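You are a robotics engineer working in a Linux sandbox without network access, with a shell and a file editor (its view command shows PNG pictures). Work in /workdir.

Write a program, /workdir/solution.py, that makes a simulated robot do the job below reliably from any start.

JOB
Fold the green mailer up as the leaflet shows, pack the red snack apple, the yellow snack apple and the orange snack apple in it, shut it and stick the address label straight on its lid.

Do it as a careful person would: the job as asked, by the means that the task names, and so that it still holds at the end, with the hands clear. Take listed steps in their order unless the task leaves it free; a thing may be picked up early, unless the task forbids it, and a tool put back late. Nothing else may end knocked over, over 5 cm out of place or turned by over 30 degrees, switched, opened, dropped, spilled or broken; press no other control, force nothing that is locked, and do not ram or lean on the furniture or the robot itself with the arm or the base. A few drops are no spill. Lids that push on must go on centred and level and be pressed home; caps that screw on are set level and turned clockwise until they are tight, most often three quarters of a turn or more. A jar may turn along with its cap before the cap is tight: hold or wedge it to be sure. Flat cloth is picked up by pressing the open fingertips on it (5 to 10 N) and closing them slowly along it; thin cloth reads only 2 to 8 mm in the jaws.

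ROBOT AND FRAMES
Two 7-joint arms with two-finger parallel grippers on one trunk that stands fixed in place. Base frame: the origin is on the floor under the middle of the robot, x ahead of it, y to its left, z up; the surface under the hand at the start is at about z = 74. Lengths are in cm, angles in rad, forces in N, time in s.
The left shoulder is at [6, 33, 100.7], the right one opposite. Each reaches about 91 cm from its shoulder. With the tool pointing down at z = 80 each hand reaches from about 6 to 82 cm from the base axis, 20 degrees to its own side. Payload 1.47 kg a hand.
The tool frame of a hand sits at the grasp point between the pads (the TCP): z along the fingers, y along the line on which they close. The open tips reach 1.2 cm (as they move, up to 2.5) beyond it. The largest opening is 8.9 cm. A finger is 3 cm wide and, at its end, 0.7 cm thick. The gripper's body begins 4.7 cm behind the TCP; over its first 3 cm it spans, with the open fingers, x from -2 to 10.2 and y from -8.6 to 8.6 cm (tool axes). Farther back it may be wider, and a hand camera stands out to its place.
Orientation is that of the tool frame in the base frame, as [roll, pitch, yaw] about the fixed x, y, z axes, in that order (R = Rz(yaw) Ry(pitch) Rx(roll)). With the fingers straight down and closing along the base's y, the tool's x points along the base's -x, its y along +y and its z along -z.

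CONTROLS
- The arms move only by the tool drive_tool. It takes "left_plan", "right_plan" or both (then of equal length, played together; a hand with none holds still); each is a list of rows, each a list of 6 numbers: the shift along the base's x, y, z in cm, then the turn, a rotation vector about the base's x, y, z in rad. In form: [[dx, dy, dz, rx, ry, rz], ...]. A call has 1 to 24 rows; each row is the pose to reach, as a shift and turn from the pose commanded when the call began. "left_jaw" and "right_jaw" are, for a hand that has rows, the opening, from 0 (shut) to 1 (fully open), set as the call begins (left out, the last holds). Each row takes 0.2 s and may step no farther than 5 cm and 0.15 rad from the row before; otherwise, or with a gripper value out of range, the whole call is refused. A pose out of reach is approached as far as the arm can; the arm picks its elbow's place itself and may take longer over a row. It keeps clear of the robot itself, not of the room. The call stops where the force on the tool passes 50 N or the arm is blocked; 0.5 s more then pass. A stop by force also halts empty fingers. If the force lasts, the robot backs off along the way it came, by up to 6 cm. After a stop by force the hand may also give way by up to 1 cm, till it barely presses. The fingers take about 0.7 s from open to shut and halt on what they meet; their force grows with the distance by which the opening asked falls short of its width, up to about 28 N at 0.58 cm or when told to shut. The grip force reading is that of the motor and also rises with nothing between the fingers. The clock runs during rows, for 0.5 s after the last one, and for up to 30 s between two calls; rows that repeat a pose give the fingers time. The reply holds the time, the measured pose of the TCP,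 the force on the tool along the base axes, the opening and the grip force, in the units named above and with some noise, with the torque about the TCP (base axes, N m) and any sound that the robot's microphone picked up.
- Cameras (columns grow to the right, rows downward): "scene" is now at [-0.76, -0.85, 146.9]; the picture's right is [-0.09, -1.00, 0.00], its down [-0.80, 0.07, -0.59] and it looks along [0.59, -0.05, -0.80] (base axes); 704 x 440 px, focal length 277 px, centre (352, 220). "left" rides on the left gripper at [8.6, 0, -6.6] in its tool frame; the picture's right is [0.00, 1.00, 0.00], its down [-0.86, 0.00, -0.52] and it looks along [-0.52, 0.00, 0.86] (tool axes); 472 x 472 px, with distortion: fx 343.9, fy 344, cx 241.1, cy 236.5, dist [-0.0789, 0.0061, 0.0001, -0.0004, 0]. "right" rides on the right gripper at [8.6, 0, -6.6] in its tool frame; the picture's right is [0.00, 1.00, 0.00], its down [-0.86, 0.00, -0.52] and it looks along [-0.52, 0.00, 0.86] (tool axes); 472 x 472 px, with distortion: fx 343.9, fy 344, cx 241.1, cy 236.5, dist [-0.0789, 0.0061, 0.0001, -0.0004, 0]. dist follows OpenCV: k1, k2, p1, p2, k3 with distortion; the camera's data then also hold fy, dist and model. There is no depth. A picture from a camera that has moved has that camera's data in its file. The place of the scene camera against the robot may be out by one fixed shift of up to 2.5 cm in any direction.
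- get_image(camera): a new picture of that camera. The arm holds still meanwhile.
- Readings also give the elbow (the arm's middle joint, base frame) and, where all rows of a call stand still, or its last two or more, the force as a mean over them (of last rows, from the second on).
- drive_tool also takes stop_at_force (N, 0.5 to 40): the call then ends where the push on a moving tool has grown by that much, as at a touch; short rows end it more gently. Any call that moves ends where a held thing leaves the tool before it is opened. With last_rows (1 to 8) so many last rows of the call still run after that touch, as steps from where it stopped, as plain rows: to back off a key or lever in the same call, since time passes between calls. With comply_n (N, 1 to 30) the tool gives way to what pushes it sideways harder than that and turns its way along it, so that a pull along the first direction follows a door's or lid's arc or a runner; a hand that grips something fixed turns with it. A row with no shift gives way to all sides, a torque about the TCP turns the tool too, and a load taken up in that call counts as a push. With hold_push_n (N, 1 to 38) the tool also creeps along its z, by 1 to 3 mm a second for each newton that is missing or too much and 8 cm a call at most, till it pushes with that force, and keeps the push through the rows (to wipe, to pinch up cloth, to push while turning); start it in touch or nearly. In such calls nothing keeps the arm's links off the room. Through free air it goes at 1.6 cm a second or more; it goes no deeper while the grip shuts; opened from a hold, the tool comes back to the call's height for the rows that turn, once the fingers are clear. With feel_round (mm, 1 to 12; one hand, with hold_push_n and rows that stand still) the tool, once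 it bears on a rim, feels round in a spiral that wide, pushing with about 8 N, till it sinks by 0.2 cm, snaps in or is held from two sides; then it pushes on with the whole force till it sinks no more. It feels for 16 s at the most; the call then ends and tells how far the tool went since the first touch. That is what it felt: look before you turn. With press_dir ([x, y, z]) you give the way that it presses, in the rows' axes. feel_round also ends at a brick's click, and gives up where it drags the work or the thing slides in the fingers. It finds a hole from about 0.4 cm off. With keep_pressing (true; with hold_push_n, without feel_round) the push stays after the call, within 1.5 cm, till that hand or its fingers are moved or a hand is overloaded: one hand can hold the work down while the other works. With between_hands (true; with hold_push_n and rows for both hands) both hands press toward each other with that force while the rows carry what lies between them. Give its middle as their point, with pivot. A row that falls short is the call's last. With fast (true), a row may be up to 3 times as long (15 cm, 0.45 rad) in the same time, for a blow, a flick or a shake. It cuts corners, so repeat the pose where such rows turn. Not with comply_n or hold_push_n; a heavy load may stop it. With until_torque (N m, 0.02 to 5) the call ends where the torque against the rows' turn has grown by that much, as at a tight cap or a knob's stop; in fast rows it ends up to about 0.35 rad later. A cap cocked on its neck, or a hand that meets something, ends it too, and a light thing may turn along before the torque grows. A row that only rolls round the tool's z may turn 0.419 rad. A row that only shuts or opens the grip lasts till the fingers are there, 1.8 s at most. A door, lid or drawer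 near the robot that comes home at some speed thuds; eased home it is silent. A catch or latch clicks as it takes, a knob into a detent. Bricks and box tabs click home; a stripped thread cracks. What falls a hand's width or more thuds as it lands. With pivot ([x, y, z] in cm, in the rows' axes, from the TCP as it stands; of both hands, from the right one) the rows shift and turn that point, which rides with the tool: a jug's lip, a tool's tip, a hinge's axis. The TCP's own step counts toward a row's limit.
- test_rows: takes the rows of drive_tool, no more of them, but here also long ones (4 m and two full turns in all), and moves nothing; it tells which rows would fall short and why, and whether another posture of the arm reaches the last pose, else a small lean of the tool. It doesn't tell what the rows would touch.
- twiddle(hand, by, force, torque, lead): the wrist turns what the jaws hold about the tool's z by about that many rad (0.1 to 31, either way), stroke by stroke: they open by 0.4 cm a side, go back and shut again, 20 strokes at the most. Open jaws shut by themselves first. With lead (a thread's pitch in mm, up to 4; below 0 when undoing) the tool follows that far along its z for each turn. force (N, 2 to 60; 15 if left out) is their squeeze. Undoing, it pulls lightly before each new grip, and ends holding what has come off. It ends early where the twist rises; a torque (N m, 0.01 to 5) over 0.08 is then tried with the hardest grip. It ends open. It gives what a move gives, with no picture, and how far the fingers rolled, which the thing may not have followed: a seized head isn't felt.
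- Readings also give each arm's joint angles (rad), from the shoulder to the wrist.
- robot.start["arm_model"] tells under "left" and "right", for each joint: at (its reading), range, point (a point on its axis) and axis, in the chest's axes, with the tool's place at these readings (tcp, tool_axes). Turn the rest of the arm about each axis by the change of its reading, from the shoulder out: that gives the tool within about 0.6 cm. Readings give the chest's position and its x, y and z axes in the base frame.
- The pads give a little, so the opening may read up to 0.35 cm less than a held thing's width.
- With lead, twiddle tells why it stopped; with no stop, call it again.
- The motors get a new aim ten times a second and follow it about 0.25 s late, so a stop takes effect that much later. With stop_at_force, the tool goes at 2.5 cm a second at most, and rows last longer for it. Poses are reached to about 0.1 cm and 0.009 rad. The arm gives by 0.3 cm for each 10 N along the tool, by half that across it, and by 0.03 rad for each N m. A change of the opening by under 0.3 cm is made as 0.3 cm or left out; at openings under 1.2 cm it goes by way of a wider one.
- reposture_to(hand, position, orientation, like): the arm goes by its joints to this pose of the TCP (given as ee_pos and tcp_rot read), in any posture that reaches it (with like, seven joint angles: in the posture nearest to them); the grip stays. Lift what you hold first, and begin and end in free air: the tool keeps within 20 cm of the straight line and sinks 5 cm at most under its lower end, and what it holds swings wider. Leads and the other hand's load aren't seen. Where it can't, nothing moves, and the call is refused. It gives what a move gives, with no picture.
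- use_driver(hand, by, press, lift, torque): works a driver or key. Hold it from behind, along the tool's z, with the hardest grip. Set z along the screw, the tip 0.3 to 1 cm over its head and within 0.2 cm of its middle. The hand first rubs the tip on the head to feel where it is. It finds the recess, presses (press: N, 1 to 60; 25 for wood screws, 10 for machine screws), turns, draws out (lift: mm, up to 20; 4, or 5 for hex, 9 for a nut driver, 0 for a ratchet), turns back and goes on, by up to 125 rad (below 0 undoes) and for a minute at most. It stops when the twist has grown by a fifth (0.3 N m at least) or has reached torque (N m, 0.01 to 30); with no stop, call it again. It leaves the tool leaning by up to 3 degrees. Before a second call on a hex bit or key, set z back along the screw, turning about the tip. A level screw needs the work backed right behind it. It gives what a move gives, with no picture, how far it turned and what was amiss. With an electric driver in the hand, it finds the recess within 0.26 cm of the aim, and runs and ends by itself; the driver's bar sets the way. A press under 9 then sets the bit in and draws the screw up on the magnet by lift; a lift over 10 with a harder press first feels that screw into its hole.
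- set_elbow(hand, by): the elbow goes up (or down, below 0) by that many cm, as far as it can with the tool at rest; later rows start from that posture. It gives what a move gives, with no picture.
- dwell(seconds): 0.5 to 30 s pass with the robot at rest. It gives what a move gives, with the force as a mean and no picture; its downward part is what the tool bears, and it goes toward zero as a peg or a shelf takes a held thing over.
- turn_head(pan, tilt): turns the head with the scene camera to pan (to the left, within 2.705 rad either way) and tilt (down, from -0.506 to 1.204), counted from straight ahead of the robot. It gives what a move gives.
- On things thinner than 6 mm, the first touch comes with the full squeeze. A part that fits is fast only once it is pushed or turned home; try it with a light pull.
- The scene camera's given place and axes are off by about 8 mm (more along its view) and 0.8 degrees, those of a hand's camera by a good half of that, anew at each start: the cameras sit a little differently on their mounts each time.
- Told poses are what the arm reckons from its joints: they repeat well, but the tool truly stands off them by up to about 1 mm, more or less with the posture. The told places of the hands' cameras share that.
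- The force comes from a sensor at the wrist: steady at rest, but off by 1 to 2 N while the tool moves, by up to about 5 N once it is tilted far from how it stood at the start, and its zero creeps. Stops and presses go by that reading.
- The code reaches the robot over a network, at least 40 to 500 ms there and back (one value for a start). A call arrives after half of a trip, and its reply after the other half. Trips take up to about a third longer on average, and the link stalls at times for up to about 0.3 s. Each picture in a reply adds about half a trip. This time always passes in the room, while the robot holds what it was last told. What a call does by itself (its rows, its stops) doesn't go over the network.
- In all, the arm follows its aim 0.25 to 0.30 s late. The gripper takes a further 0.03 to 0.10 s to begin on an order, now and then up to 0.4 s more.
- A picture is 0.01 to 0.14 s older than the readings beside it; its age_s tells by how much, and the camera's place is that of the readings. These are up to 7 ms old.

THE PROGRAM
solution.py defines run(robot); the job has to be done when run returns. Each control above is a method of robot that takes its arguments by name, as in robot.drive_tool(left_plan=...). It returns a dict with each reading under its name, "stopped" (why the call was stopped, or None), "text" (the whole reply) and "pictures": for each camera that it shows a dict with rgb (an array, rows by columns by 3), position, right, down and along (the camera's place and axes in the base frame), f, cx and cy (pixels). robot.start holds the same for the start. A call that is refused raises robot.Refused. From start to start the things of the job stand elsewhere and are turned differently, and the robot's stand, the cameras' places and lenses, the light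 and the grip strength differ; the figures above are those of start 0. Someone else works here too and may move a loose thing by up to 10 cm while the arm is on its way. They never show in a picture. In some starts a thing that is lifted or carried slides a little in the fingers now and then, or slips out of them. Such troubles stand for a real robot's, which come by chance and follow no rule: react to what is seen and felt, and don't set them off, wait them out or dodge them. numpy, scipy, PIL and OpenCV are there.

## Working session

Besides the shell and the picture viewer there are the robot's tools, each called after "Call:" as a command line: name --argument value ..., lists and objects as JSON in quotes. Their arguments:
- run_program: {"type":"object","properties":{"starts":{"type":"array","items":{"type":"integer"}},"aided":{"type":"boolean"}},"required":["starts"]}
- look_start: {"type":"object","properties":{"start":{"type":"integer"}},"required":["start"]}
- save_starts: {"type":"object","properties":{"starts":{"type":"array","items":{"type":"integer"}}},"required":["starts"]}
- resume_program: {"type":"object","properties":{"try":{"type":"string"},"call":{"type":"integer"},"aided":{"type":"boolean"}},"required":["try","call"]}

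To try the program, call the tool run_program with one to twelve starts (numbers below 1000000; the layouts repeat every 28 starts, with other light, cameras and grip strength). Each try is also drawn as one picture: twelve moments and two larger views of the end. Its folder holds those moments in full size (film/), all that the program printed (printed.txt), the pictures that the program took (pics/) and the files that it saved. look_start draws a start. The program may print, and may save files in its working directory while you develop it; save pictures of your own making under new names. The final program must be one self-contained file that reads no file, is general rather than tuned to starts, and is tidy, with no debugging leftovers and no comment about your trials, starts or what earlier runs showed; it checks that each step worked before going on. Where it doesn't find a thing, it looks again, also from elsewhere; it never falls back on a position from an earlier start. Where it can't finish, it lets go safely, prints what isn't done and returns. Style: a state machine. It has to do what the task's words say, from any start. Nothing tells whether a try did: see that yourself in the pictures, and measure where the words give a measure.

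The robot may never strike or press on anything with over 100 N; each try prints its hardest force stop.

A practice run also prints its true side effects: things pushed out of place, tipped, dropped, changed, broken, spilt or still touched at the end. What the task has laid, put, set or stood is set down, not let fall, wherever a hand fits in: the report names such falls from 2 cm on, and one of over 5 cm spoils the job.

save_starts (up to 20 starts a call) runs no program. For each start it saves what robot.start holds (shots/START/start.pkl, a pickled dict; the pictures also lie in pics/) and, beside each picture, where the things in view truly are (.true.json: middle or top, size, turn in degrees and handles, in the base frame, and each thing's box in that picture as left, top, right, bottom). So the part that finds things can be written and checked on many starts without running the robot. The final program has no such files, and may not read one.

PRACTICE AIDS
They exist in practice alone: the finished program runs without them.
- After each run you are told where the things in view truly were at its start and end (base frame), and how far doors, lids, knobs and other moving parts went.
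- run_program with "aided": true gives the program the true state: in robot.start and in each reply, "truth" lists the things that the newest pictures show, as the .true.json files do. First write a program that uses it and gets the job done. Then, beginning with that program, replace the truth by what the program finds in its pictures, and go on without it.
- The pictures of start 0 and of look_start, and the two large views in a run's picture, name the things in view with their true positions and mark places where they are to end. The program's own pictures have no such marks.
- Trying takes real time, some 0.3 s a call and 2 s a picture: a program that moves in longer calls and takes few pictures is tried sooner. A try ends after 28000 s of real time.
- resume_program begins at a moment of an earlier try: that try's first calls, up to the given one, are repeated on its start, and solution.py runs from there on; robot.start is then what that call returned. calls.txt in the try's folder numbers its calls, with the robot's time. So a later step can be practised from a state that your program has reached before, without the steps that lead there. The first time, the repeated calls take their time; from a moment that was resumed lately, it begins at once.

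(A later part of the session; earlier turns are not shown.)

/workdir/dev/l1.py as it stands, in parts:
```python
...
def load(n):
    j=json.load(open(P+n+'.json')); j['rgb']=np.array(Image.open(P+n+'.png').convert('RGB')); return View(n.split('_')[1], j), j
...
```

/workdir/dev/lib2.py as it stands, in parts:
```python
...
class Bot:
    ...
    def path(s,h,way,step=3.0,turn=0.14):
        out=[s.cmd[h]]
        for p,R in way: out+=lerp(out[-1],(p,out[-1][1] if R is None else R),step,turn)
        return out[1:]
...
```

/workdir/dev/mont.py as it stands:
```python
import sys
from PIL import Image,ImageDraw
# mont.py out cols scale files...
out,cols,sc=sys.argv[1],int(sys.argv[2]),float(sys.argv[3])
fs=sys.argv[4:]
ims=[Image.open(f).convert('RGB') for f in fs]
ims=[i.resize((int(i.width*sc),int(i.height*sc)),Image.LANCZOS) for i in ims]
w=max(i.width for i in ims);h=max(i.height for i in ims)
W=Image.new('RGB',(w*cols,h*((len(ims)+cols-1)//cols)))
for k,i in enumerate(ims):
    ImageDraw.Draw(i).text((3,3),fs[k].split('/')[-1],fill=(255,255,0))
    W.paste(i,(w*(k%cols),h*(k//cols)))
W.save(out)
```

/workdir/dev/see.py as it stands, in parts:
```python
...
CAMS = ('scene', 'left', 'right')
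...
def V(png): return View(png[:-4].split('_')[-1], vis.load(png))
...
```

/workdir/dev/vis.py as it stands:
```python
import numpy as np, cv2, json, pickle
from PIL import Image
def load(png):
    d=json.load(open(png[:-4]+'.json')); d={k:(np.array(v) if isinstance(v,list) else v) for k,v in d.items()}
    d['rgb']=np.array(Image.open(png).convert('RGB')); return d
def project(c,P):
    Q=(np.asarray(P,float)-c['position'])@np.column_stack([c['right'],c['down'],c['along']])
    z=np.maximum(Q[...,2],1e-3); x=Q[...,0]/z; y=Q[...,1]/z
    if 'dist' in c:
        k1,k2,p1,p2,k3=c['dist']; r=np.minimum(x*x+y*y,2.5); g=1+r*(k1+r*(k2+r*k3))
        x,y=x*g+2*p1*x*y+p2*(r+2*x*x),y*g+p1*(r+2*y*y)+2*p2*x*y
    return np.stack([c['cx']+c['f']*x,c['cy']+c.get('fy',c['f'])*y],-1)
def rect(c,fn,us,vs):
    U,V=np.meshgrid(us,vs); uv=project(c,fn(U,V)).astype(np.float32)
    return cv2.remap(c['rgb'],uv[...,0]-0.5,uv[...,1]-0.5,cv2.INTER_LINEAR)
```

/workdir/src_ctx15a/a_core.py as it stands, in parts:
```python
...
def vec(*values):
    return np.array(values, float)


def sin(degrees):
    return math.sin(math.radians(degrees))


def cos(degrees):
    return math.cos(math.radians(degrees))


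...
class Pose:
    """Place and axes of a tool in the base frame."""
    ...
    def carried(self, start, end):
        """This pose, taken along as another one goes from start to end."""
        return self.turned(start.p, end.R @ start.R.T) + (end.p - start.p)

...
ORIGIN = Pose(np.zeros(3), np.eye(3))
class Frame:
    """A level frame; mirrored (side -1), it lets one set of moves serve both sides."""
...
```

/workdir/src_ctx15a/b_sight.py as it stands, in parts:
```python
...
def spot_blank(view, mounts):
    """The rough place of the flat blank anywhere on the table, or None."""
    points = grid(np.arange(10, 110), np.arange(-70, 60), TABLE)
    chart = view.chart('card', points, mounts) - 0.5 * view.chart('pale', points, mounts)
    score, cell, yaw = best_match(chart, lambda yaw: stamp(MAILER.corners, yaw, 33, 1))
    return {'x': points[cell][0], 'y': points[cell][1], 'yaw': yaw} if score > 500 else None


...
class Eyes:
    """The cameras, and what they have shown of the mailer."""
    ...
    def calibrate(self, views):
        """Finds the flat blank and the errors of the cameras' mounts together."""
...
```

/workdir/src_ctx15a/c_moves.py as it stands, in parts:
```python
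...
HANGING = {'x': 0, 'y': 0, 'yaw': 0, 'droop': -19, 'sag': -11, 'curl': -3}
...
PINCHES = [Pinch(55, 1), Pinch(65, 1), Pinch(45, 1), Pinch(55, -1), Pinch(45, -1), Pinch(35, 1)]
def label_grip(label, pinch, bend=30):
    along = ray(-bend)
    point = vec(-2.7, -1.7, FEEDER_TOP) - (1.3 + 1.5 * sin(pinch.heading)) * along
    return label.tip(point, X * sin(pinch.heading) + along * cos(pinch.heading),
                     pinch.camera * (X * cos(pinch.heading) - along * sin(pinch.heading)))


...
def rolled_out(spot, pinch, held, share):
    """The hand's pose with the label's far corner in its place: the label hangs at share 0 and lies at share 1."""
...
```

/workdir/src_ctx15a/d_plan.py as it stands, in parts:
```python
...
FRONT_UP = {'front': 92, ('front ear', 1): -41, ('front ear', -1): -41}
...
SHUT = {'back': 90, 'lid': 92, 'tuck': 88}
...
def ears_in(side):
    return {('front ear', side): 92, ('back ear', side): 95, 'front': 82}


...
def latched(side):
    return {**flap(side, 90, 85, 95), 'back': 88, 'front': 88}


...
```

```bash
cd /workdir && cat src/b_sight.py
```

```text
# ---------------------------------------------------------------- seeing

class View:
    """One picture with its camera, and the kinds of colour in it."""

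    def __init__(self, camera, picture):
        self.camera = camera
        self.position = np.array(picture['position'], float)
        self.axes = np.column_stack([picture[key] for key in ('right', 'down', 'along')])
        self.focal = vec(picture['f'], picture.get('fy', picture['f']))
        self.centre = vec(picture['cx'], picture['cy']) - 0.5
        self.dist = np.array(picture.get('dist', np.zeros(5)), float)
        rgb = cv2.GaussianBlur(np.asarray(picture['rgb'], np.float32), (0, 0), 0.7) + 4
        self.shape = rgb.shape[:2]
        lowest = rgb.min(axis=2)
        grey = lowest > 0.72 * rgb.max(axis=2)
        white = np.median(rgb[grey & (lowest >= np.percentile(lowest[grey], 60))], axis=0)
        red, green, blue = np.moveaxis(rgb / white, 2, 0)
        low, high = np.minimum(np.minimum(red, green), blue), np.maximum(np.maximum(red, green), blue)
        self.level, self.hue = red, green / red
        self.colours = {
            'card': (green > 1.22 * red) & (blue > 0.58 * green) & (blue < 1.03 * green) & (green > 0.09),
            'pale': (low > 0.45) & (low > 0.76 * high),
            'dark': (high < 0.55) & (green < 1.22 * red) & (blue > 0.9 * green) & (red < 1.25 * green),
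            'fruit': (red > 1.55 * blue) & (red > 1.1 * green) & (red > 0.3)}

    def card(self):
        """Where the card shows, without specks and without the leaflet's small drawings of it."""
        _, labels, stats, _ = cv2.connectedComponentsWithStats(self.colours['card'].astype(np.uint8))
        return self.colours['card'] & (stats[:, 4] > 300)[labels]

    def place(self, mounts):
        """The camera's place and axes, corrected for how it sits on its mount."""
        error = np.array([mounts[self.camera, i] for i in range(6)])
        return self.position + self.axes @ error[:3], self.axes @ spin(error[3:])

    def project(self, points, mounts):
        position, R = self.place(mounts)
        local = (points - position) @ R
        flat = local[..., :2] / np.maximum(local[..., 2:], 0.5)
        r = np.minimum((flat ** 2).sum(axis=-1, keepdims=True), 2.0)
        k1, k2, _, _, k3 = self.dist
        return self.centre + self.focal * flat * (1 + r * (k1 + r * (k2 + r * k3)))

    def rays(self, pixels, mounts):
        position, R = self.place(mounts)
        flat = cv2.undistortPoints(((pixels - self.centre) / self.focal).reshape(-1, 1, 2), np.eye(3),
                                   self.dist * vec(1, 1, 0, 0, 1)).reshape(-1, 2)
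        rays = np.c_[flat, np.ones(len(flat))] @ R.T
        return position, rays / np.linalg.norm(rays, axis=1, keepdims=True)

    def chart(self, colour, points, mounts):
        """Whether each of a grid of points shows that colour."""
        return sample(self.colours[colour], self.project(points, mounts)) > 0.5


def sample(image, pixels):
    pixels = np.clip(pixels, -9, 9999).astype(np.float32)
    return cv2.remap(image.astype(np.float32), pixels[..., 0], pixels[..., 1], cv2.INTER_LINEAR)


def grid(xs, ys, z):
    x, y = np.meshgrid(xs, ys, indexing='ij')
    return np.stack([x, y, np.full(x.shape, float(z))], axis=-1)


def mirrored(half):
    return half + [(-x, y) for x, y in half[::-1]]


def rectangle(x0, x1, y0, y1):
    return [(x0, y0), (x1, y0), (x1, y1), (x0, y1)]


class Sheet:
    """Flat panels joined by hinges. A state gives its x, y and yaw and each hinge's angle."""

    def __init__(self, panels, height, thickness, colour):
        self.panels, self.height, self.thickness, self.colour = panels, height, thickness, colour
        self.corners, self.rims = [], []
        for _, _, _, outline in panels.values():
            corners = np.c_[outline, np.zeros(len(outline))]
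            rims = []
            for start, end in zip(corners, np.roll(corners, -1, axis=0)):
                count = max(1, round(norm(end - start) / 0.8))
                rims += [(start + (end - start) * (i + 0.5) / count, unit(end - start)) for i in range(count)]
            self.corners.append(corners)
            self.rims.append(np.array(rims))

    def frames(self, state):
        root = state.get('root', ORIGIN)
        frames = {None: (root.R @ rot(UP, state['yaw']), root.p + root.R @ vec(state['x'], state['y'], self.height))}
        for name, (parent, hinge, outward, _) in self.panels.items():
            R, shift = frames[parent]
            turn, hinge = rot(np.cross(outward, UP), state.get(name, 0)), vec(*hinge, 0)
            frames[name] = R @ turn, shift + R @ (hinge - turn @ hinge)
        return [frames[name] for name in self.panels]

    def rim(self, state):
        """Points along the panels' edges on both faces, and the edges' directions."""
        frames = self.frames(state)
        points = np.concatenate([rims[:, 0] @ R.T + shift + self.thickness / 2 * vec(-1, 1)[:, None, None] * R[:, 2]
                                 for (R, shift), rims in zip(frames, self.rims)], axis=1)
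        return points, np.concatenate([rims[:, 1] @ R.T for (R, _), rims in zip(frames, self.rims)])

    def surface(self, state):
        """Points on the panels' edges and in their middles."""
        return np.concatenate([np.r_[rims[::2, 0], corners.mean(axis=0, keepdims=True)] @ R.T + shift
                               for (R, shift), rims, corners in zip(self.frames(state), self.rims, self.corners)])

    def silhouette(self, state, view):
        mask = np.zeros(view.shape, np.uint8)
        for (R, shift), corners in zip(self.frames(state), self.corners):
            slab = corners @ R.T + shift + self.thickness / 2 * vec(-1, 1)[:, None, None] * R[:, 2]
            pixels = np.clip(view.project(slab.reshape(-1, 3), state), -2000, 2000)
            cv2.fillConvexPoly(mask, cv2.convexHull((pixels * 8).round().astype(np.int32)), 1, shift=3)
        return mask > 0

    def edges(self, state, view, background, reach):
        """Looks across the silhouette for the sheet's edge. Gives which rim points were met and where."""
        faces, directions = self.rim(state)
        pixels = view.project(faces, state)
        along = view.project(faces[0] + 0.1 * directions, state) - pixels[0]
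        across = along[:, ::-1] * vec(1, -1) / (np.linalg.norm(along, axis=1, keepdims=True) + 1e-9)
        normals, index = np.r_[across, -across], np.tile(np.arange(len(across)), 2)
        face = (((pixels[1] - pixels[0])[index] * normals).sum(axis=1) > 0).astype(int)
        start = pixels[face, index]
        covered = sample(self.silhouette(state, view), start[:, None] + normals[:, None] * vec(-2, 2, 4, 6)[:, None])
        keep = (covered[:, 0] > 0.5) & (covered[:, 1:].max(axis=1) < 0.3)
        if not keep.any():
            return np.zeros(0, int), np.zeros(0, int), np.zeros((0, 2)), np.zeros((0, 2))
        face, index, start, normals = face[keep], index[keep], start[keep], normals[keep]
        offsets = np.arange(-reach - 3, reach + 3.1, 0.5)
        lines = start[:, None] + normals[:, None] * offsets[:, None]
        level = sample(view.level, lines)
        valid = (sample(view.colours[self.colour], lines)[:, :-12] > 0.6) & (
            sample(view.colours[background], lines)[:, 12:] > 0.6)
        slope = np.abs(level[:, 7:-5] - level[:, 5:-7])
        best = (slope * valid / (1 + (offsets[6:-6] / (1.5 * reach)) ** 2)).argmax(axis=1)
        rows, near = np.arange(len(best))[:, None], np.clip(best[:, None] + np.arange(-2, 3), 0, slope.shape[1] - 1)
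        weights = slope[rows, near] ** 3 + 1e-12
        found = start + normals * ((offsets[6:-6][near] * weights).sum(axis=1) / weights.sum(axis=1))[:, None]
        met = (valid & (slope > 0.04))[rows[:, 0], best]
        return face[met], index[met], found[met], normals[met]

    def fit(self, state, spreads, views, background='pale', reaches=(14, 8, 4, 3)):
        """Adjusts the values named in spreads to the pictures. Also tells how many rim points agree."""
        names, scale = list(spreads), np.array(list(spreads.values()), float)
        first, change = np.array([state[name] for name in names], float), np.zeros(len(names))

        def adjusted(change):
            return {**state, **dict(zip(names, first + change * scale))}

        def misses(change):
            trial = adjusted(change)
            faces = self.rim(trial)[0]
            return np.concatenate([((view.project(faces[face, index], trial) - found) * normals).sum(axis=1)
                                   for view, (face, index, found, normals) in zip(views, edges)])

        for reach in reaches:
            edges = [self.edges(adjusted(change), view, background, reach) for view in views]
            miss = misses(change)
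            slopes = np.column_stack([misses(change + 0.01 * step) - miss for step in np.eye(len(names))]) / 0.01
            step = np.zeros(len(names))
            for width in np.geomspace(reach, reach / 4, 6):
                weights = 0.3 / (1 + ((miss + slopes @ step) / width) ** 2) ** 2
                step = -np.linalg.solve(slopes.T * weights @ slopes + np.eye(len(names)),
                                        slopes.T * weights @ miss + change)
            change = change + step
        return adjusted(change), int((np.abs(misses(change)) < 1.5).sum())


def mailer_panels():
    """The die-cut blank (X along the box, Y toward its lid): parent, hinge point, way outward, outline."""
    panels = {
        'base': (None, (0, 0), X, rectangle(-10.33, 10.33, -5.9, 5.9)),
        'front': ('base', (0, -5.9), -Y, rectangle(-10, 10, -12.8, -5.9)),
        'back': ('base', (0, 5.9), Y, rectangle(-10, 10, 5.9, 12.78)),
        'lid': ('back', (0, 12.78), Y, rectangle(-9.2, 9.2, 12.78, 24.27)),
        'tuck': ('lid', (0, 24.27), Y, mirrored([(8.7, 24.27), (8.7, 28.6), (8.4, 29.6), (7.7, 30.3), (6.7, 30.6)]))}
    ear = [(10, 6.1), (15.35, 6.5), (15.35, 11), (13, 12.33), (10, 12.55)]
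    wing = [(9.2, 13.05), (11.1, 13.65), (13.2, 15.4), (15.1, 17.9), (15.1, 21.45), (9.2, 23.55)]
    for side in (1, -1):
        for name, parent, hinge, outline in (
                ('outer', 'base', 10.33, rectangle(10.33, 17.23, -5.95, 5.95)),
                ('top', ('outer', side), 17.23, rectangle(17.23, 17.91, -5.95, 5.95)),
                ('inner', ('top', side), 17.91, [(17.91, -5.6), (24.55, -5.25), (24.55, 5.25), (17.91, 5.6)]),
                ('front ear', 'front', 10, [(x, -y) for x, y in ear]),
                ('back ear', 'back', 10, ear),
                ('wing', 'lid', 9.2, wing)):
            panels[name, side] = (parent, (side * hinge, 0), side * X, [(side * x, y) for x, y in outline])
    return panels


MAILER = Sheet(mailer_panels(), TABLE + 0.15, 0.3, 'card')
FEEDER_TOP = 7.5
LABEL = Sheet({'held': (None, (0, 0), X, rectangle(-5, -1.67, -5, -1.67)),
               'droop': ('held', (0, -1.67), Y, rectangle(-5, -1.67, -1.67, 5)),
               'sag': ('droop', (-1.67, 0), X, rectangle(-1.67, 1.67, -5, 5)),
               'curl': ('sag', (1.67, 0), X, rectangle(1.67, 5, -5, 5))}, TABLE + FEEDER_TOP, 0.02, 'pale')
FEEDER = Sheet({'block': (None, (0, 0), X, rectangle(-6, 6, -2, 8.3))}, TABLE + 3.7, 7.4, 'dark')
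APPLE = 2.65


def place_of(state):
    return {key: state[key] for key in ('x', 'y', 'yaw')}


def frame_of(state):
    return Frame(state['x'], state['y'], state['yaw'])


def placed(state, frame):
    return {**state, 'x': frame.x, 'y': frame.y, 'yaw': frame.yaw}


def grown(mask, cells):
    disc = cv2.getStructuringElement(cv2.MORPH_ELLIPSE, (2 * cells + 1, 2 * cells + 1))
    return cv2.dilate(mask.astype(np.uint8), disc) > 0


def largest_patch(mask):
    _, labels, stats, _ = cv2.connectedComponentsWithStats(mask.astype(np.uint8))
    return labels == 1 + stats[1:, 4].argmax() if len(stats) > 1 else mask


def best_match(picture, pattern_at):
    """Slides and turns a pattern over a chart. Gives the score, the cell and the angle of the best place."""
    best = (-np.inf, None, None)
    for yaw in range(-180, 180, 4):
        scores = cv2.filter2D(picture.astype(np.float32), -1, pattern_at(yaw), borderType=cv2.BORDER_CONSTANT)
        if scores.max() > best[0]:
            best = (scores.max(), np.unravel_index(scores.argmax(), scores.shape), yaw)
    return best


def stamp(outlines, yaw, half, cell):
    """Outlines turned by yaw and drawn about the middle of a small chart."""
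    size = round(half / cell)
    chart = np.zeros((2 * size + 1, 2 * size + 1), np.uint8)
    for outline in outlines:
        cells = np.array(outline)[:, :2] @ rot(UP, yaw)[:2, :2].T / cell + size
        cv2.fillPoly(chart, [(cells[:, ::-1] * 8).round().astype(np.int32)], 1, shift=3)
    return chart.astype(np.float32)


def spot_blank(view, mounts):
    """The rough place of the flat blank anywhere on the table, or None."""
    points = grid(np.arange(10, 110), np.arange(-70, 60), TABLE)
    chart = view.chart('card', points, mounts) - 0.5 * view.chart('pale', points, mounts)
    score, cell, yaw = best_match(chart, lambda yaw: stamp(MAILER.corners, yaw, 33, 1))
    return {'x': points[cell][0], 'y': points[cell][1], 'yaw': yaw} if score > 500 else None


def spot_label(view, mounts):
    """The rough place of the label on its dark feeder, or None."""
    points = grid(np.arange(22, 95, 0.5), np.arange(-25, 70, 0.5), TABLE + FEEDER_TOP)
    dark, pale = view.chart('dark', points, mounts), view.chart('pale', points, mounts)

    def pattern(yaw):
        paper = stamp([rectangle(-4.6, 4.6, -5, 4.6)], yaw, 12, 0.5)
        block = stamp([rectangle(-5.8, 5.8, -1.5, 8)], yaw, 12, 0.5) * (
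            1 - stamp([rectangle(-4.9, 4.9, -5, 5)], yaw, 12, 0.5))
        return block / block.sum() - paper / paper.sum()

    score, cell, yaw = best_match(dark.astype(float) - pale, pattern)
    trials = [LABEL.fit({**mounts, 'x': points[cell][0], 'y': points[cell][1], 'yaw': (yaw + turn) % 360 - 180},
                        {'x': 1, 'y': 1, 'yaw': 6}, [view], 'dark', (6, 4, 3))[0] for turn in (0, 90, 180, 270)]

    def likeness(state):
        block = FEEDER.silhouette(state, view) & ~LABEL.silhouette(state, view)
        return view.colours['dark'][block].sum() - view.colours['pale'][block].sum()

    return place_of(max(trials, key=likeness)) if score > 0.9 else None


def feeder_has_left(view, state, arms):
    """Whether the feeder's place shows no feeder, as far as no arm hides it."""
    block = np.uint8(~grown(~FEEDER.silhouette(state, view) | LABEL.silhouette(state, view), 1))
    for point in np.concatenate([arm.links for arm in arms]):
        depth = (point - view.position) @ view.axes[:, 2]
        if depth > 10:
            cv2.circle(block, view.project(point, state).astype(int).tolist(), int(12 * view.focal[0] / depth), 0, -1)
    return block.sum() > 150 and view.colours['pale'][block > 0].mean() > 0.3


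def spot_apples(view, mounts):
    """The middles of the apples that stand on the table, from their round outlines."""
    mask = cv2.morphologyEx(view.colours['fruit'].astype(np.uint8), cv2.MORPH_OPEN, np.ones((3, 3), np.uint8))
    height, apples = TABLE + APPLE, []

    def misses(middle, eye, rim):
        return np.linalg.norm(np.cross(rim, vec(*middle, height) - eye), axis=1) - APPLE

    for contour in cv2.findContours(mask, cv2.RETR_EXTERNAL, cv2.CHAIN_APPROX_NONE)[0]:
        blob = cv2.drawContours(np.zeros_like(mask), [contour], 0, 1, -1)
        depth = cv2.distanceTransform(np.pad(blob, 1), cv2.DIST_L2, 5)[1:-1, 1:-1]
        eye, rim = view.rays(contour[:, 0].astype(float), mounts)
        while depth.max() > 4:
            row, column = np.unravel_index(depth.argmax(), depth.shape)
            ray = view.rays(vec(column, row), mounts)[1][0]
            distance = (height - eye[2]) / min(ray[2], -0.05)
            radius = APPLE * view.focal[0] / distance
            if not 0.65 * radius < depth.max() < 1.5 * radius:
                break
            cv2.circle(depth, (int(column), int(row)), round(1.25 * radius), 0, -1)
            middle = (eye + distance * ray)[:2]
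            fit = least_squares(misses, middle, loss='cauchy', f_scale=0.25,
                                args=(eye, rim[misses(middle, eye, rim) < 1.5]))
            if (np.abs(fit.fun) < 0.45).sum() > 2.2 * radius and all(norm(fit.x - other) > 3 for other in apples):
                apples.append(fit.x)
    return apples


def yellowness(view, mounts, apple):
    """Low for the red apple, middling for the orange one and high for the yellow one."""
    pixels = view.project(grid(*np.linspace(apple - 1.5, apple + 1.5, 7).T, TABLE + APPLE), mounts)
    return np.median(sample(view.hue, pixels))


class Room:
    """What stays where it is: the table's edges, the wall on its right, the leaflet and the label feeder."""

    CELL, BLUR, WALL_GAP = 0.25, 1.5, 7
    POINTS = grid(np.arange(15, 115, CELL), np.arange(-95, 95, CELL), TABLE)

    def __init__(self, view, state, feeder, apples):
        self.feeder = frame_of(feeder)
        xs, ys = self.POINTS[:, 0, 0], self.POINTS[0, :, 1]
        pixels = view.project(self.POINTS, state)
        level = cv2.GaussianBlur(view.level, (0, 0), 0.8)
        plain = view.colours['pale'] & (np.hypot(*np.gradient(level)) < 0.02 * level)
        covered = sample(grown(MAILER.silhouette(state, view) | FEEDER.silhouette({**state, **feeder}, view), 5),
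                         pixels) > 0.5
        for apple in apples:
            covered |= np.linalg.norm(self.POINTS[..., :2] - apple, axis=-1) < 7
        plain = sample(plain, pixels) > 0.5
        top = largest_patch(grown(~grown(~(plain | covered), 4), 4))
        bare = grown(top & plain, 6) & view.chart('pale', self.POINTS, state)
        columns = np.flatnonzero((top & plain).sum(axis=0) > 60)
        front = xs[bare[:, columns].argmax(axis=0)]
        if len(columns) < 200:
            raise Trouble('the table top is not in sight')
        self.line = vec(0, np.percentile(front, 35))
        for width in (3, 1.5, 0.7):
            near = np.abs(front - self.edge(ys[columns])) < width
            self.line = np.polyfit(ys[columns][near], front[near], 1)
        depth = self.POINTS[..., 0] - self.edge(self.POINTS[..., 1])
        self.right = float(np.median(ys[bare[(xs > self.edge(0) + 12) & (xs < self.edge(0) + 36)].argmax(axis=1)]))
        clutter = ~top & (depth > 25) & (depth < 64) & (ys > self.right + 3) & (ys < ys[columns[-1]] - 10)
        leaflet = np.zeros(top.shape, np.uint8)
        cells = cv2.findNonZero(largest_patch(grown(~grown(~clutter, 8), 8)).astype(np.uint8))
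        if cells is not None:
            cv2.fillConvexPoly(leaflet, cv2.convexHull(cells), 1)
        leaflet = np.maximum.accumulate(leaflet)
        outside, inside = (cv2.distanceTransform(mask, cv2.DIST_L2, 5) for mask in (1 - leaflet, leaflet))
        self.to_leaflet = self.CELL * (outside - inside) + self.BLUR

    def edge(self, y):
        """The x of the table's front edge."""
        return np.polyval(self.line, y)

    def on_table(self, place):
        return 0 < place[0] - self.edge(place[1]) < 70 and 0 < place[1] - self.right < 127

    def clearance(self, points):
        """How near the points come to the feeder, the wall or the leaflet, which leans back."""
        beyond = np.abs(self.feeder.local(points) - vec(0, 3.15, 0)) - vec(6, 5.15, FEEDER_TOP)
        height = points[:, 2:] - TABLE
        cells = ((points[:, :2] - height * vec(0.35, 0) - self.POINTS[0, 0, :2]) / self.CELL).astype(int)
        cells = np.clip(cells, 0, np.array(self.to_leaflet.shape) - 1)
        return min(np.linalg.norm(np.maximum(beyond, 0), axis=1).min(), self.to_leaflet[tuple(cells.T)].min(),
                   points[:, 1].min() - self.right + self.WALL_GAP)


class Eyes:
    """The cameras, and what they have shown of the mailer."""

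    CAMERAS = {'scene': 1.0, 'left': 0.6, 'right': 0.6}

    def __init__(self, bot):
        self.bot, self.views, self.shapes, self.loose = bot, [], [], []
        self.state = dict.fromkeys([*MAILER.panels, *itertools.product(self.CAMERAS, range(6))], 0.0)

    @property
    def box(self):
        return frame_of(self.state)

    def view(self, camera):
        return View(camera, self.bot.ask('get_image', camera=camera)['pictures'][camera])

    def calibrate(self, views):
        """Finds the flat blank and the errors of the cameras' mounts together."""
        spreads = {'x': 3, 'y': 3, 'yaw': 5}
        for camera, scale in self.CAMERAS.items():
            spreads.update({(camera, i): scale * spread for i, spread in enumerate((0.6, 0.6, 1.2) + 3 * (0.014,))})
        state, count = MAILER.fit(self.state, spreads, views, reaches=(30, 20, 14, 8, 4, 3, 3))
        if min(MAILER.fit(state, {'x': 0.01}, [view], reaches=(3,))[1] for view in views) < 35:
            raise Trouble('the pictures of the blank do not agree')
        self.state = state

    def stray(self, state):
        """The share of the card near the mailer in the scene picture that lies outside its outline."""
        distance = cv2.distanceTransform(np.uint8(~MAILER.silhouette(state, self.views[0])), cv2.DIST_L2, 3)
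        near = distance[self.views[0].card & (distance < 50)]
        return (near > 3).sum() / max(len(near), 1)

    def foresee(self, *shapes, loose=()):
        """Notes the shapes that the next piece of work may leave, the intended one first."""
        now = {hinge: self.state[hinge] for hinge in MAILER.panels}
        self.shapes, self.loose = [{**now, **shape} for shape in (*shapes, {})], list(loose)

    def track(self, arms, loose=()):
        """Looks with the head and these arms. Finds the mailer's place, the likeliest shape and the loose hinges."""
        self.views = [self.view(camera) for camera in ('scene', *(arm.name for arm in arms))]
        shapes, loose = self.shapes or [{}], list(dict.fromkeys([*self.loose, *loose]))
        spreads = {'x': 1.5, 'y': 1.5, 'yaw': 4, **dict.fromkeys(loose, 6)}

        def fitted(state):
            state = MAILER.fit(state, spreads, self.views, reaches=(14, 8))[0]
            for hinge in loose:
                trials = {turn: {**state, hinge: state[hinge] + turn} for turn in range(-18, 19, 3)}
                state = trials[min(trials, key=lambda turn: self.mismatch(trials[turn]) + 0.0006 * abs(turn))]
            return MAILER.fit(state, spreads, self.views, reaches=(8, 4, 3))

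        def likeliest(state):
            fits = [fitted({**state, **shape}) for shape in shapes]
            return min(fits, key=lambda fit: self.mismatch(fit[0]) - 0.012 * (fit is fits[0]))

        state, count = likeliest(self.state)
        if count < 50 or self.stray(state) > 0.04:
            trials = [MAILER.fit({**state, 'x': self.box.x + dx, 'y': self.box.y + dy, 'yaw': self.box.yaw + turn},
                                 {'x': 5, 'y': 5, 'yaw': 12}, self.views[:1], reaches=(20, 14, 8))[0]
                      for dx, dy, turn in itertools.product((-7, 0, 7), (-7, 0, 7), (-20, 0, 20))]
            state, count = likeliest(min([state, *trials], key=self.mismatch))
        if count < 50 or self.stray(state) > 0.15:
            raise Trouble('the mailer does not look as expected')
        self.state = state
        if arms:
            self.shapes, self.loose = [], []
        return self.box

    def mismatch(self, state):
        """How many pixels of the last pictures speak against a state, as a share of the mailer's own."""
        total = 0
        for view in self.views:
            drawn = MAILER.silhouette(state, view)
            total += ((drawn & view.colours['pale']).sum() + (view.card & ~drawn).sum()) / max(view.card.sum(), 2000)
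        return total
```

```bash
cd /workdir && d=runs/068_start212/pics && python3 dev/mont.py dev/m.png 4 1 $d/495_left.png $d/499_left.png $d/507_right.png $d/511_left.png $d/513_right.png $d/515_right.png $d/517_right.png $d/547_right.png; cat dev/see.py; cat dev/trk.py | head -60; cat $d/511_left.json
```

```text
import sys, json, time, glob; sys.path.insert(0, 'dev')
import vis
from PIL import Image
exec(open('src/a_core.py').read() + open('src/b_sight.py').read())
np.set_printoptions(precision=2, suppress=True, linewidth=170)
CAMS = ('scene', 'left', 'right')
M0 = {(c, i): 0.0 for c in CAMS for i in range(6)}
def V(png): return View(png[:-4].split('_')[-1], vis.load(png))
def things(s):
    T = {}
    for k in CAMS:
        for t in json.load(open(f'shots/{s}/pics/000_{k}.true.json'))['things']:
            if t['name'] == 'snack apple': T.setdefault('A', set()).add(tuple(t['centre']))
            elif 'centre' in t: T[t['name']] = (*t['centre'][:2], t.get('yaw'))
    return T
def classes(v):
    im = np.zeros((*v.shape, 3), np.uint8)
    for k, c in (('card', (0, 200, 0)), ('pale', (255, 255, 255)), ('dark', (0, 0, 200)), ('fruit', (255, 0, 0))): im[v.colours[k]] = c
    return im
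def overlay(png, sheet, state, bg='pale', k=1):
    v = V(png); im = cv2.resize(vis.load(png)['rgb'], None, fx=k, fy=k, interpolation=cv2.INTER_CUBIC)
    for (R, sh), c in zip(sheet.frames(state), sheet.corners):
        cv2.polylines(im, [((v.project(c @ R.T + sh, state) + .5) * k * 8 - 4).round().astype(np.int32)], True, (255, 255, 0), 1, cv2.LINE_AA, 3)
    for p in sheet.edges(state, v, bg, 3)[2]: cv2.circle(im, tuple(((p + .5) * k).astype(int).tolist()), 1, (255, 0, 255), -1)
    return im
def show(ims, cols, size=None):
    h = max(i.shape[0] for i in ims); w = max(i.shape[1] for i in ims)
    ims = [np.pad(i, ((0, h - i.shape[0]), (0, w - i.shape[1]), (0, 0))) for i in ims]; ims += [ims[0] * 0] * (-len(ims) % cols)
    im = np.vstack([np.hstack(ims[i:i + cols]) for i in range(0, len(ims), cols)])
    if size: im = cv2.resize(im, None, fx=size, fy=size, interpolation=cv2.INTER_AREA)
    Image.fromarray(im).save('dev/m.png')
exec(open('/workdir/dev/see.py').read())
import pickle, os
def tracks(run):
    T = pickle.load(open(f'runs/{run}/tracks.pkl', 'rb')); cache = f'runs/{run}/sums.pkl'
    if not os.path.exists(cache): pickle.dump({int(np.asarray(Image.open(f).convert('RGB')).astype(np.int64).sum()): f for f in glob.glob(f'runs/{run}/pics/*.png')}, open(cache, 'wb'))
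    sums = pickle.load(open(cache, 'rb'))
    for t in T: t['files'] = [sums.get(p[2]) for p in t['pics']]
    return {t['call']: t for t in T}
def KEY(k): return k if isinstance(k, str) else ('R' if k[1] > 0 else 'L') + k[0].replace(' ear', 'E')
{"position": [30.29, -9.69, 91.38], "right": [-0.1732, 0.0216, -0.9846], "down": [0.6465, 0.7567, -0.0971], "along": [0.7429, -0.6535, -0.1451], "f": 343.9, "cx": 241.1, "cy": 236.5, "fy": 344.0, "dist": [-0.0789, 0.0061, 0.0001, -0.0004, 0], "model": "radial", "age_s": 0.048}
```

View /workdir/dev/m.png

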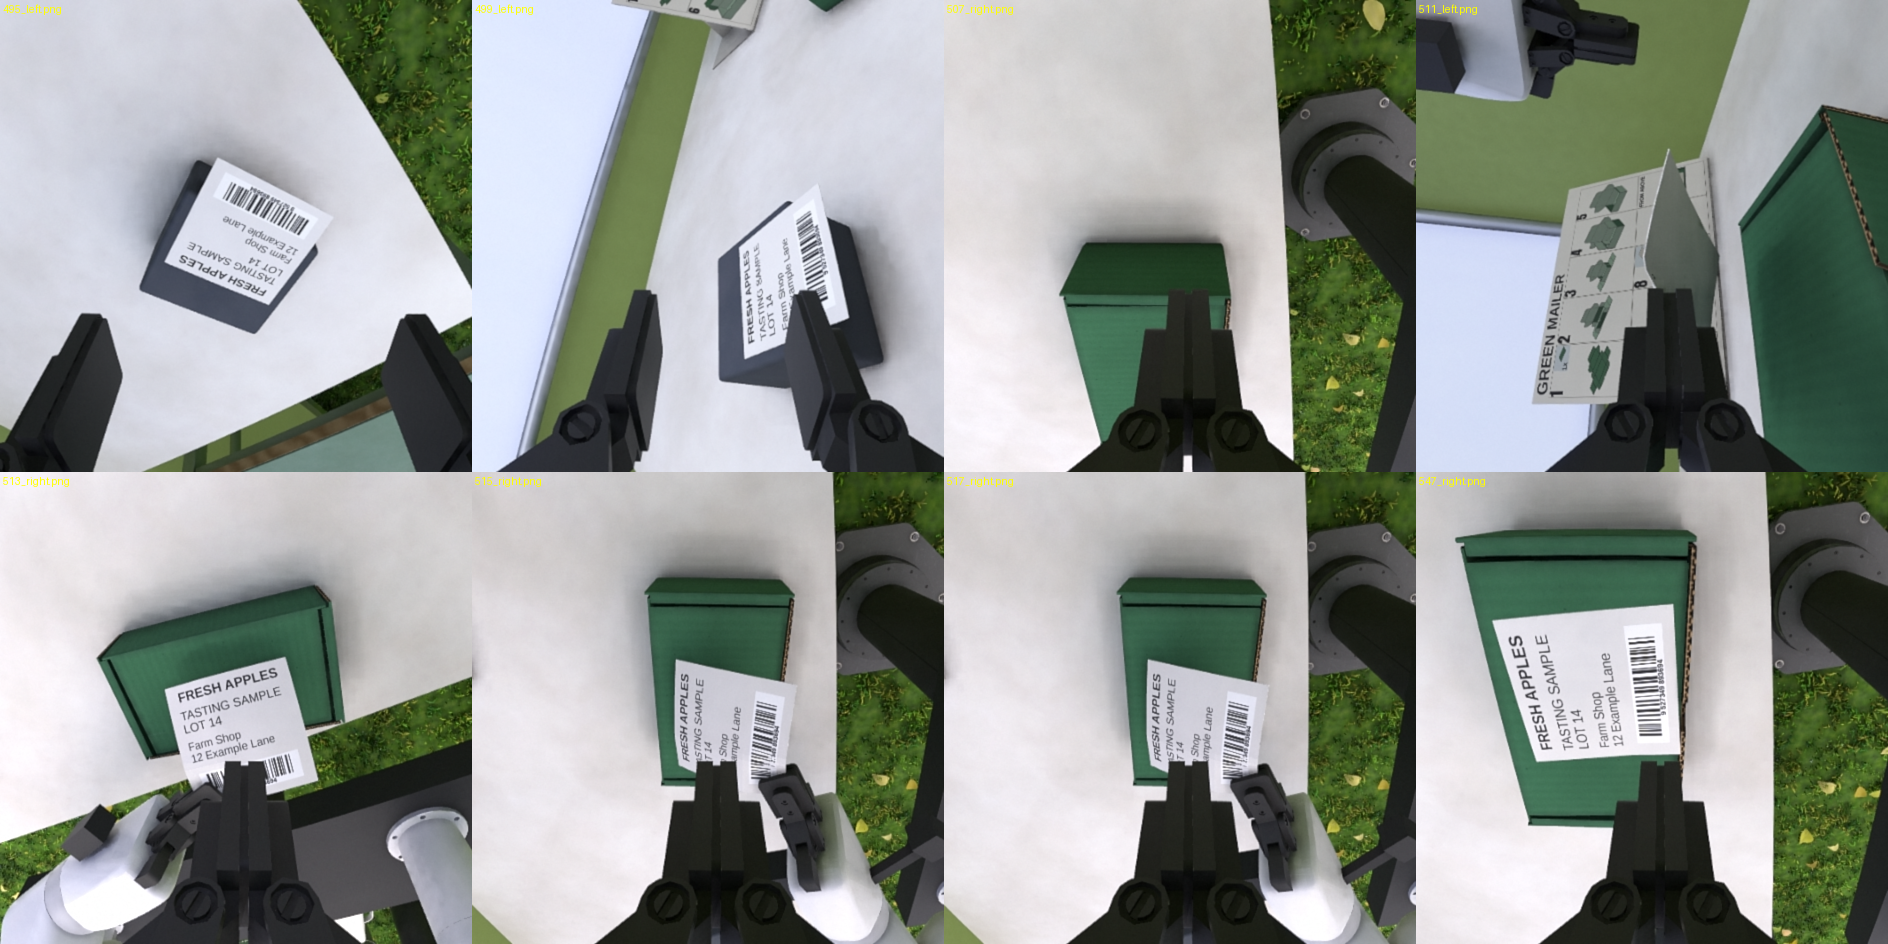

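```bash
cd /workdir && sed -n 440,460p src/c_moves.py; grep -n "Pinch\|pinches" -A3 src/d_plan.py | head -80; sed -n 1,140p src/a_core.py; ls runs/068_start212/pics | head -30
```

```text
    hand.move(cap(62, 50), cap(55, 62), cap(47, 70), cap(42, 82), cap(41, 94), cap(41, 105), cap(38, 114, 0.1),
              step=1.2)
    hand.move(cap(32, 113, 0.3), cap(25, 109, 0.5), cap(19, 105, 0.6), step=0.7)
    hand.move(thumb(17, 0.5), gap=8.5, step=0.3)
    hand.move(thumb(9, 0.5), thumb(2, 0.5), step=0.3)
    hand.move(hand.aim + 2.5 * UP, F.tip((1, -3.8, 10.5), -UP, X, 8.5, Y))
    hand.move(F.tip((1, -3.8, 6.3), -UP, X, 8.5, Y), step=0.3, stop_at_force=8)
    hand.move(hand.aim + 4 * UP, hand.aim + F.along(6, 0, 10))
    helper.move(backing[1], backing[0], backing[0] + F.along(-7, -3, 3))


# The label is peeled off by a front corner and rolled onto the lid from its far edge.

LID_TOP = 7.2
HANGING = {'x': 0, 'y': 0, 'yaw': 0, 'droop': -19, 'sag': -11, 'curl': -3}
Pinch = collections.namedtuple('Pinch', 'heading camera')
PINCHES = [Pinch(55, 1), Pinch(65, 1), Pinch(45, 1), Pinch(55, -1), Pinch(45, -1), Pinch(35, 1)]


def label_grip(label, pinch, bend=30):
    along = ray(-bend)
215:            (holding(label_work(pinch), 88), right, 4 * rank) for rank, pinch in enumerate(self.pinches()[:3])])
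216-
217-    def edge_places(self):
218-        """Places with the front wall beyond the table's edge, each with how ill it suits."""
--
251:    def pinches(self, box=None):
252-        """The ways to pinch the label that the left arm reaches at the feeder and over the box, the easiest first."""
253-        def strain(pinch):
254-            hand, helper = Understudy(self.bot.left), Understudy(self.bot.right)
"""Folds the mailer, packs the three apples, shuts the lid and sticks the label on it."""
import collections
import contextlib
import functools
import heapq
import itertools
import math
import re

import cv2
import numpy as np
from scipy.optimize import least_squares
from scipy.spatial import cKDTree
from scipy.spatial.transform import Rotation

X, Y, UP = np.eye(3)
OPEN = 8.89
TABLE = 74.0


class Trouble(Exception):
    """A step did not go as planned. It may name an earlier step to go back to."""

    def __init__(self, what, back_to=None):
        super().__init__(what)
        self.back_to = back_to


# ---------------------------------------------------------------- geometry

def vec(*values):
    return np.array(values, float)


def sin(degrees):
    return math.sin(math.radians(degrees))


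def cos(degrees):
    return math.cos(math.radians(degrees))


def signed(degrees):
    return (degrees + 180) % 360 - 180


def norm(v):
    return float(np.linalg.norm(v))


def unit(v):
    return np.asarray(v, float) / norm(v)


def leading(checks):
    return sum(1 for _ in itertools.takewhile(bool, checks))


def spin(rotvec):
    return Rotation.from_rotvec(rotvec).as_matrix()


def rot(axis, degrees):
    return spin(unit(axis) * math.radians(degrees))


def turn_between(first, second):
    return Rotation.from_matrix(second @ first.T).as_rotvec()


def axes(fingers, camera):
    """Tool axes from the direction of the fingers and the side that the camera is on."""
    z = unit(fingers)
    x = unit(np.asarray(camera, float) - z * (z @ camera))
    return np.column_stack([x, np.cross(z, x), z])


def tip_reach(gap):
    """How far the fingertips stand out beyond the TCP at an opening."""
    return math.sqrt(5.5 ** 2 - (gap / 2 - 0.9) ** 2) - 2.99


class Pose:
    """Place and axes of a tool in the base frame."""

    def __init__(self, p, R):
        self.p, self.R = np.asarray(p, float), R

    def __add__(self, shift):
        return Pose(self.p + shift, self.R)

    def back(self, distance):
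        return self + -distance * self.R[:, 2]

    def near(self, other, distance, radians):
        return norm(self.p - other.p) < distance and norm(turn_between(self.R, other.R)) < radians

    def turned(self, centre, R):
        return Pose(centre + R @ (self.p - centre), R @ self.R)

    def carried(self, start, end):
        """This pose, taken along as another one goes from start to end."""
        return self.turned(start.p, end.R @ start.R.T) + (end.p - start.p)

    def steps_to(self, goal, step, turn):
        rotvec = turn_between(self.R, goal.R)
        n = max(1, math.ceil(max(norm(goal.p - self.p) / step, norm(rotvec) / turn) - 1e-6))
        return [Pose(self.p + (goal.p - self.p) * i / n, spin(rotvec * i / n) @ self.R)
                for i in range(1, n + 1)]


ORIGIN = Pose(np.zeros(3), np.eye(3))


class Frame:
    """A level frame; mirrored (side -1), it lets one set of moves serve both sides."""

    def __init__(self, x, y, yaw, side=1, z=TABLE):
        self.x, self.y, self.yaw = x, y, yaw
        self.origin = vec(x, y, z)
        self.R = rot(UP, yaw) * vec(side, 1, 1)

    def side(self, side):
        return Frame(self.x, self.y, self.yaw, side)

    def near(self, other, distance, degrees):
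        return norm(self.origin - other.origin) < distance and abs(signed(self.yaw - other.yaw)) < degrees

    def point(self, *local):
        return self.origin + self.R @ vec(*local)

    def along(self, *local):
        return self.R @ vec(*local)

    def local(self, point):
        return (np.asarray(point) - self.origin) @ self.R

    def tip(self, point, fingers, camera, gap=0.0, pad=None):
        """The pose with the fingertips, or the tip on the side named by pad, at a point."""
        R = axes(self.along(*fingers), self.along(*camera))
000_left.json
000_left.png
000_right.json
000_right.png
000_scene.json
000_scene.png
004_scene.json
004_scene.png
006_left.json
006_left.png
009_left.json
009_left.png
012_left.json
012_left.png
016_right.json
016_right.png
018_right.json
018_right.png
021_right.json
021_right.png
023_scene.json
023_scene.png
024_scene.json
024_scene.png
025_scene.json
025_scene.png
027_scene.json
027_scene.png
028_left.json
028_left.png
```

```bash
cd /workdir && cat > dev/hang.py <<'EOF'
exec(open('/workdir/dev/see.py').read() + open('src/c_moves.py').read())
import os, pickle
def tool_pose(v):
    # camera: right=[0,1,0], down=[-.86,0,-.52], along=[-.52,0,.86] in tool axes
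    a = math.atan2(0.52, 0.86)
    C = np.column_stack([[0,1,0], [-math.cos(a),0,-math.sin(a)], [-math.sin(a),0,math.cos(a)]])
    R = v.axes @ C.T
    u,_,vt = np.linalg.svd(R); R = u@vt
    return Pose(v.position - R @ vec(8.6,0,-6.6), R)
def calib(run):
    f = f'runs/{run}/calib.pkl'
    if os.path.exists(f): return pickle.load(open(f,'rb'))
    P = sorted(glob.glob(f'runs/{run}/pics/*.png'))[3:]
    first = [P[0]] + list(itertools.takewhile(lambda p: 'scene' not in p, P[1:]))
    E = Eyes(None); views = [V(p) for p in first]
    E.state.update(spot_blank(views[0], E.state)); E.calibrate(views)
    pickle.dump(E.state, open(f,'wb')); return E.state
def files(run):
    P = sorted(glob.glob(f'runs/{run}/pics/*.png'))
    i = max(i for i,p in enumerate(P) if p.endswith('left.png'))
    return P, i
def study(run, verbose=True):
    S = calib(run); P, i = files(run)
    pics = [P[i-1], P[i]] + list(itertools.takewhile(lambda p: 'right' in p, P[i+1:]))
    views = [V(p) for p in pics]
    pose = tool_pose(views[1])
    # box from the picture pair before
    E = Eyes(None); E.state = dict(S)
    full = {}
    for side in (1,-1): full.update({**ears_in(side), **latched(side)})
    E.state.update({**FRONT_UP, **full, **SHUT})
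    return S, P, i, pics, views, pose, E
if __name__ == '__main__':
    for run in sys.argv[1:]:
        S, P, i, pics, views, pose, E = study(run)
        print(run, [os.path.basename(p) for p in pics], pose.p)
        print({c: np.array([S[c,k] for k in range(6)]) for c in CAMS})
        for pinch in PINCHES:
            root = ORIGIN.carried(label_grip(Frame(0,0,0), pinch, 0), pose)
            # which pinch: compare with hover orientation
            h = rolled_out(Frame(0,0,0), pinch, HANGING, 0)
            D = pose.R @ h.R.T
            print(pinch, np.degrees(Rotation.from_matrix(D).as_rotvec()))
EOF
python3 dev/hang.py 068_start212; grep -n "^SHUT\|^AJAR\|^FRONT_UP\|^BACK_UP\|^LID_CREASED\|^TUCK_CREASED\|def latched\|def ears_in" -A2 src/*.py
```

```text
src/d_plan.py:6:BACK_UP = {'back': 54}
src/d_plan.py:7:FRONT_UP = {'front': 92, ('front ear', 1): -41, ('front ear', -1): -41}
src/d_plan.py:8:TUCK_CREASED = {'tuck': 57}
src/d_plan.py:9:LID_CREASED = {'lid': 28, ('wing', 1): 103}
src/d_plan.py:10:AJAR = {'lid': 48, 'tuck': 60}
src/d_plan.py:11:SHUT = {'back': 90, 'lid': 92, 'tuck': 88}
src/d_plan.py-12-PIVOT = vec(0, 7, 0)
src/d_plan.py-13-FLAT = MAILER.surface({'x': 0, 'y': 0, 'yaw': 0}) - TABLE * UP
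--
src/d_plan.py:17:def ears_in(side):
src/d_plan.py-18-    return {('front ear', side): 92, ('back ear', side): 95, 'front': 82}
src/d_plan.py-19-
--
src/d_plan.py:33:def latched(side):
src/d_plan.py-34-    return {**flap(side, 90, 85, 95), 'back': 88, 'front': 88}
src/d_plan.py-35-Traceback (most recent call last):
  File "/workdir/dev/hang.py", line 35, in <module>
    S, P, i, pics, views, pose, E = study(run)
                                    ~~~~~^^^^^
  File "/workdir/dev/hang.py", line 30, in study
    for side in (1,-1): full.update({**ears_in(side), **latched(side)})
                                       ^^^^^^^
NameError: name 'ears_in' is not defined
```

```bash
cd /workdir && sed -i "1s|.*|exec(open('/workdir/dev/see.py').read() + open('src/c_moves.py').read() + open('src/d_plan.py').read())|" dev/hang.py && python3 dev/hang.py 068_start212 068_start200
```

```text
068_start212 ['510_scene.png', '511_left.png', '513_right.png', '515_right.png'] [ 40.34 -13.3   89.53]
{'scene': array([-0.53,  0.55,  0.13,  0.  , -0.01, -0.02]), 'left': array([-0.43, -0.08,  0.4 ,  0.01,  0.  , -0.  ]), 'right': array([-0.07, -0.03,  0.58,  0.  , -0.01, -0.  ])}
Pinch(heading=55, camera=1) [  -1.52   -1.35 -110.56]
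Pinch(heading=65, camera=1) [  -0.04    0.05 -100.72]
Pinch(heading=45, camera=1) [  -3.09   -2.82 -120.38]
Pinch(heading=55, camera=-1) [-164.46   50.6     9.65]
Pinch(heading=45, camera=-1) [-167.03   35.92   10.99]
Pinch(heading=35, camera=1) [  -4.75   -4.38 -130.17]
068_start200 ['537_scene.png', '538_left.png', '540_right.png', '542_right.png'] [42.63 -3.44 89.49]
{'scene': array([ 0.51,  0.09,  0.27,  0.  ,  0.02, -0.01]), 'left': array([ 0.34,  0.24, -0.68,  0.01, -0.  ,  0.  ]), 'right': array([-0.2 ,  0.24,  0.07,  0.01,  0.  ,  0.  ])}
Pinch(heading=55, camera=1) [-166.68   36.34   10.9 ]
Pinch(heading=65, camera=1) [-164.07   51.      9.59]
Pinch(heading=45, camera=1) [-168.06   21.59   12.11]
Pinch(heading=55, camera=-1) [   0.19    0.19 -101.07]
Pinch(heading=45, camera=-1) [  -1.31   -1.18 -110.91]
Pinch(heading=35, camera=1) [-168.23    6.83   13.22]
```

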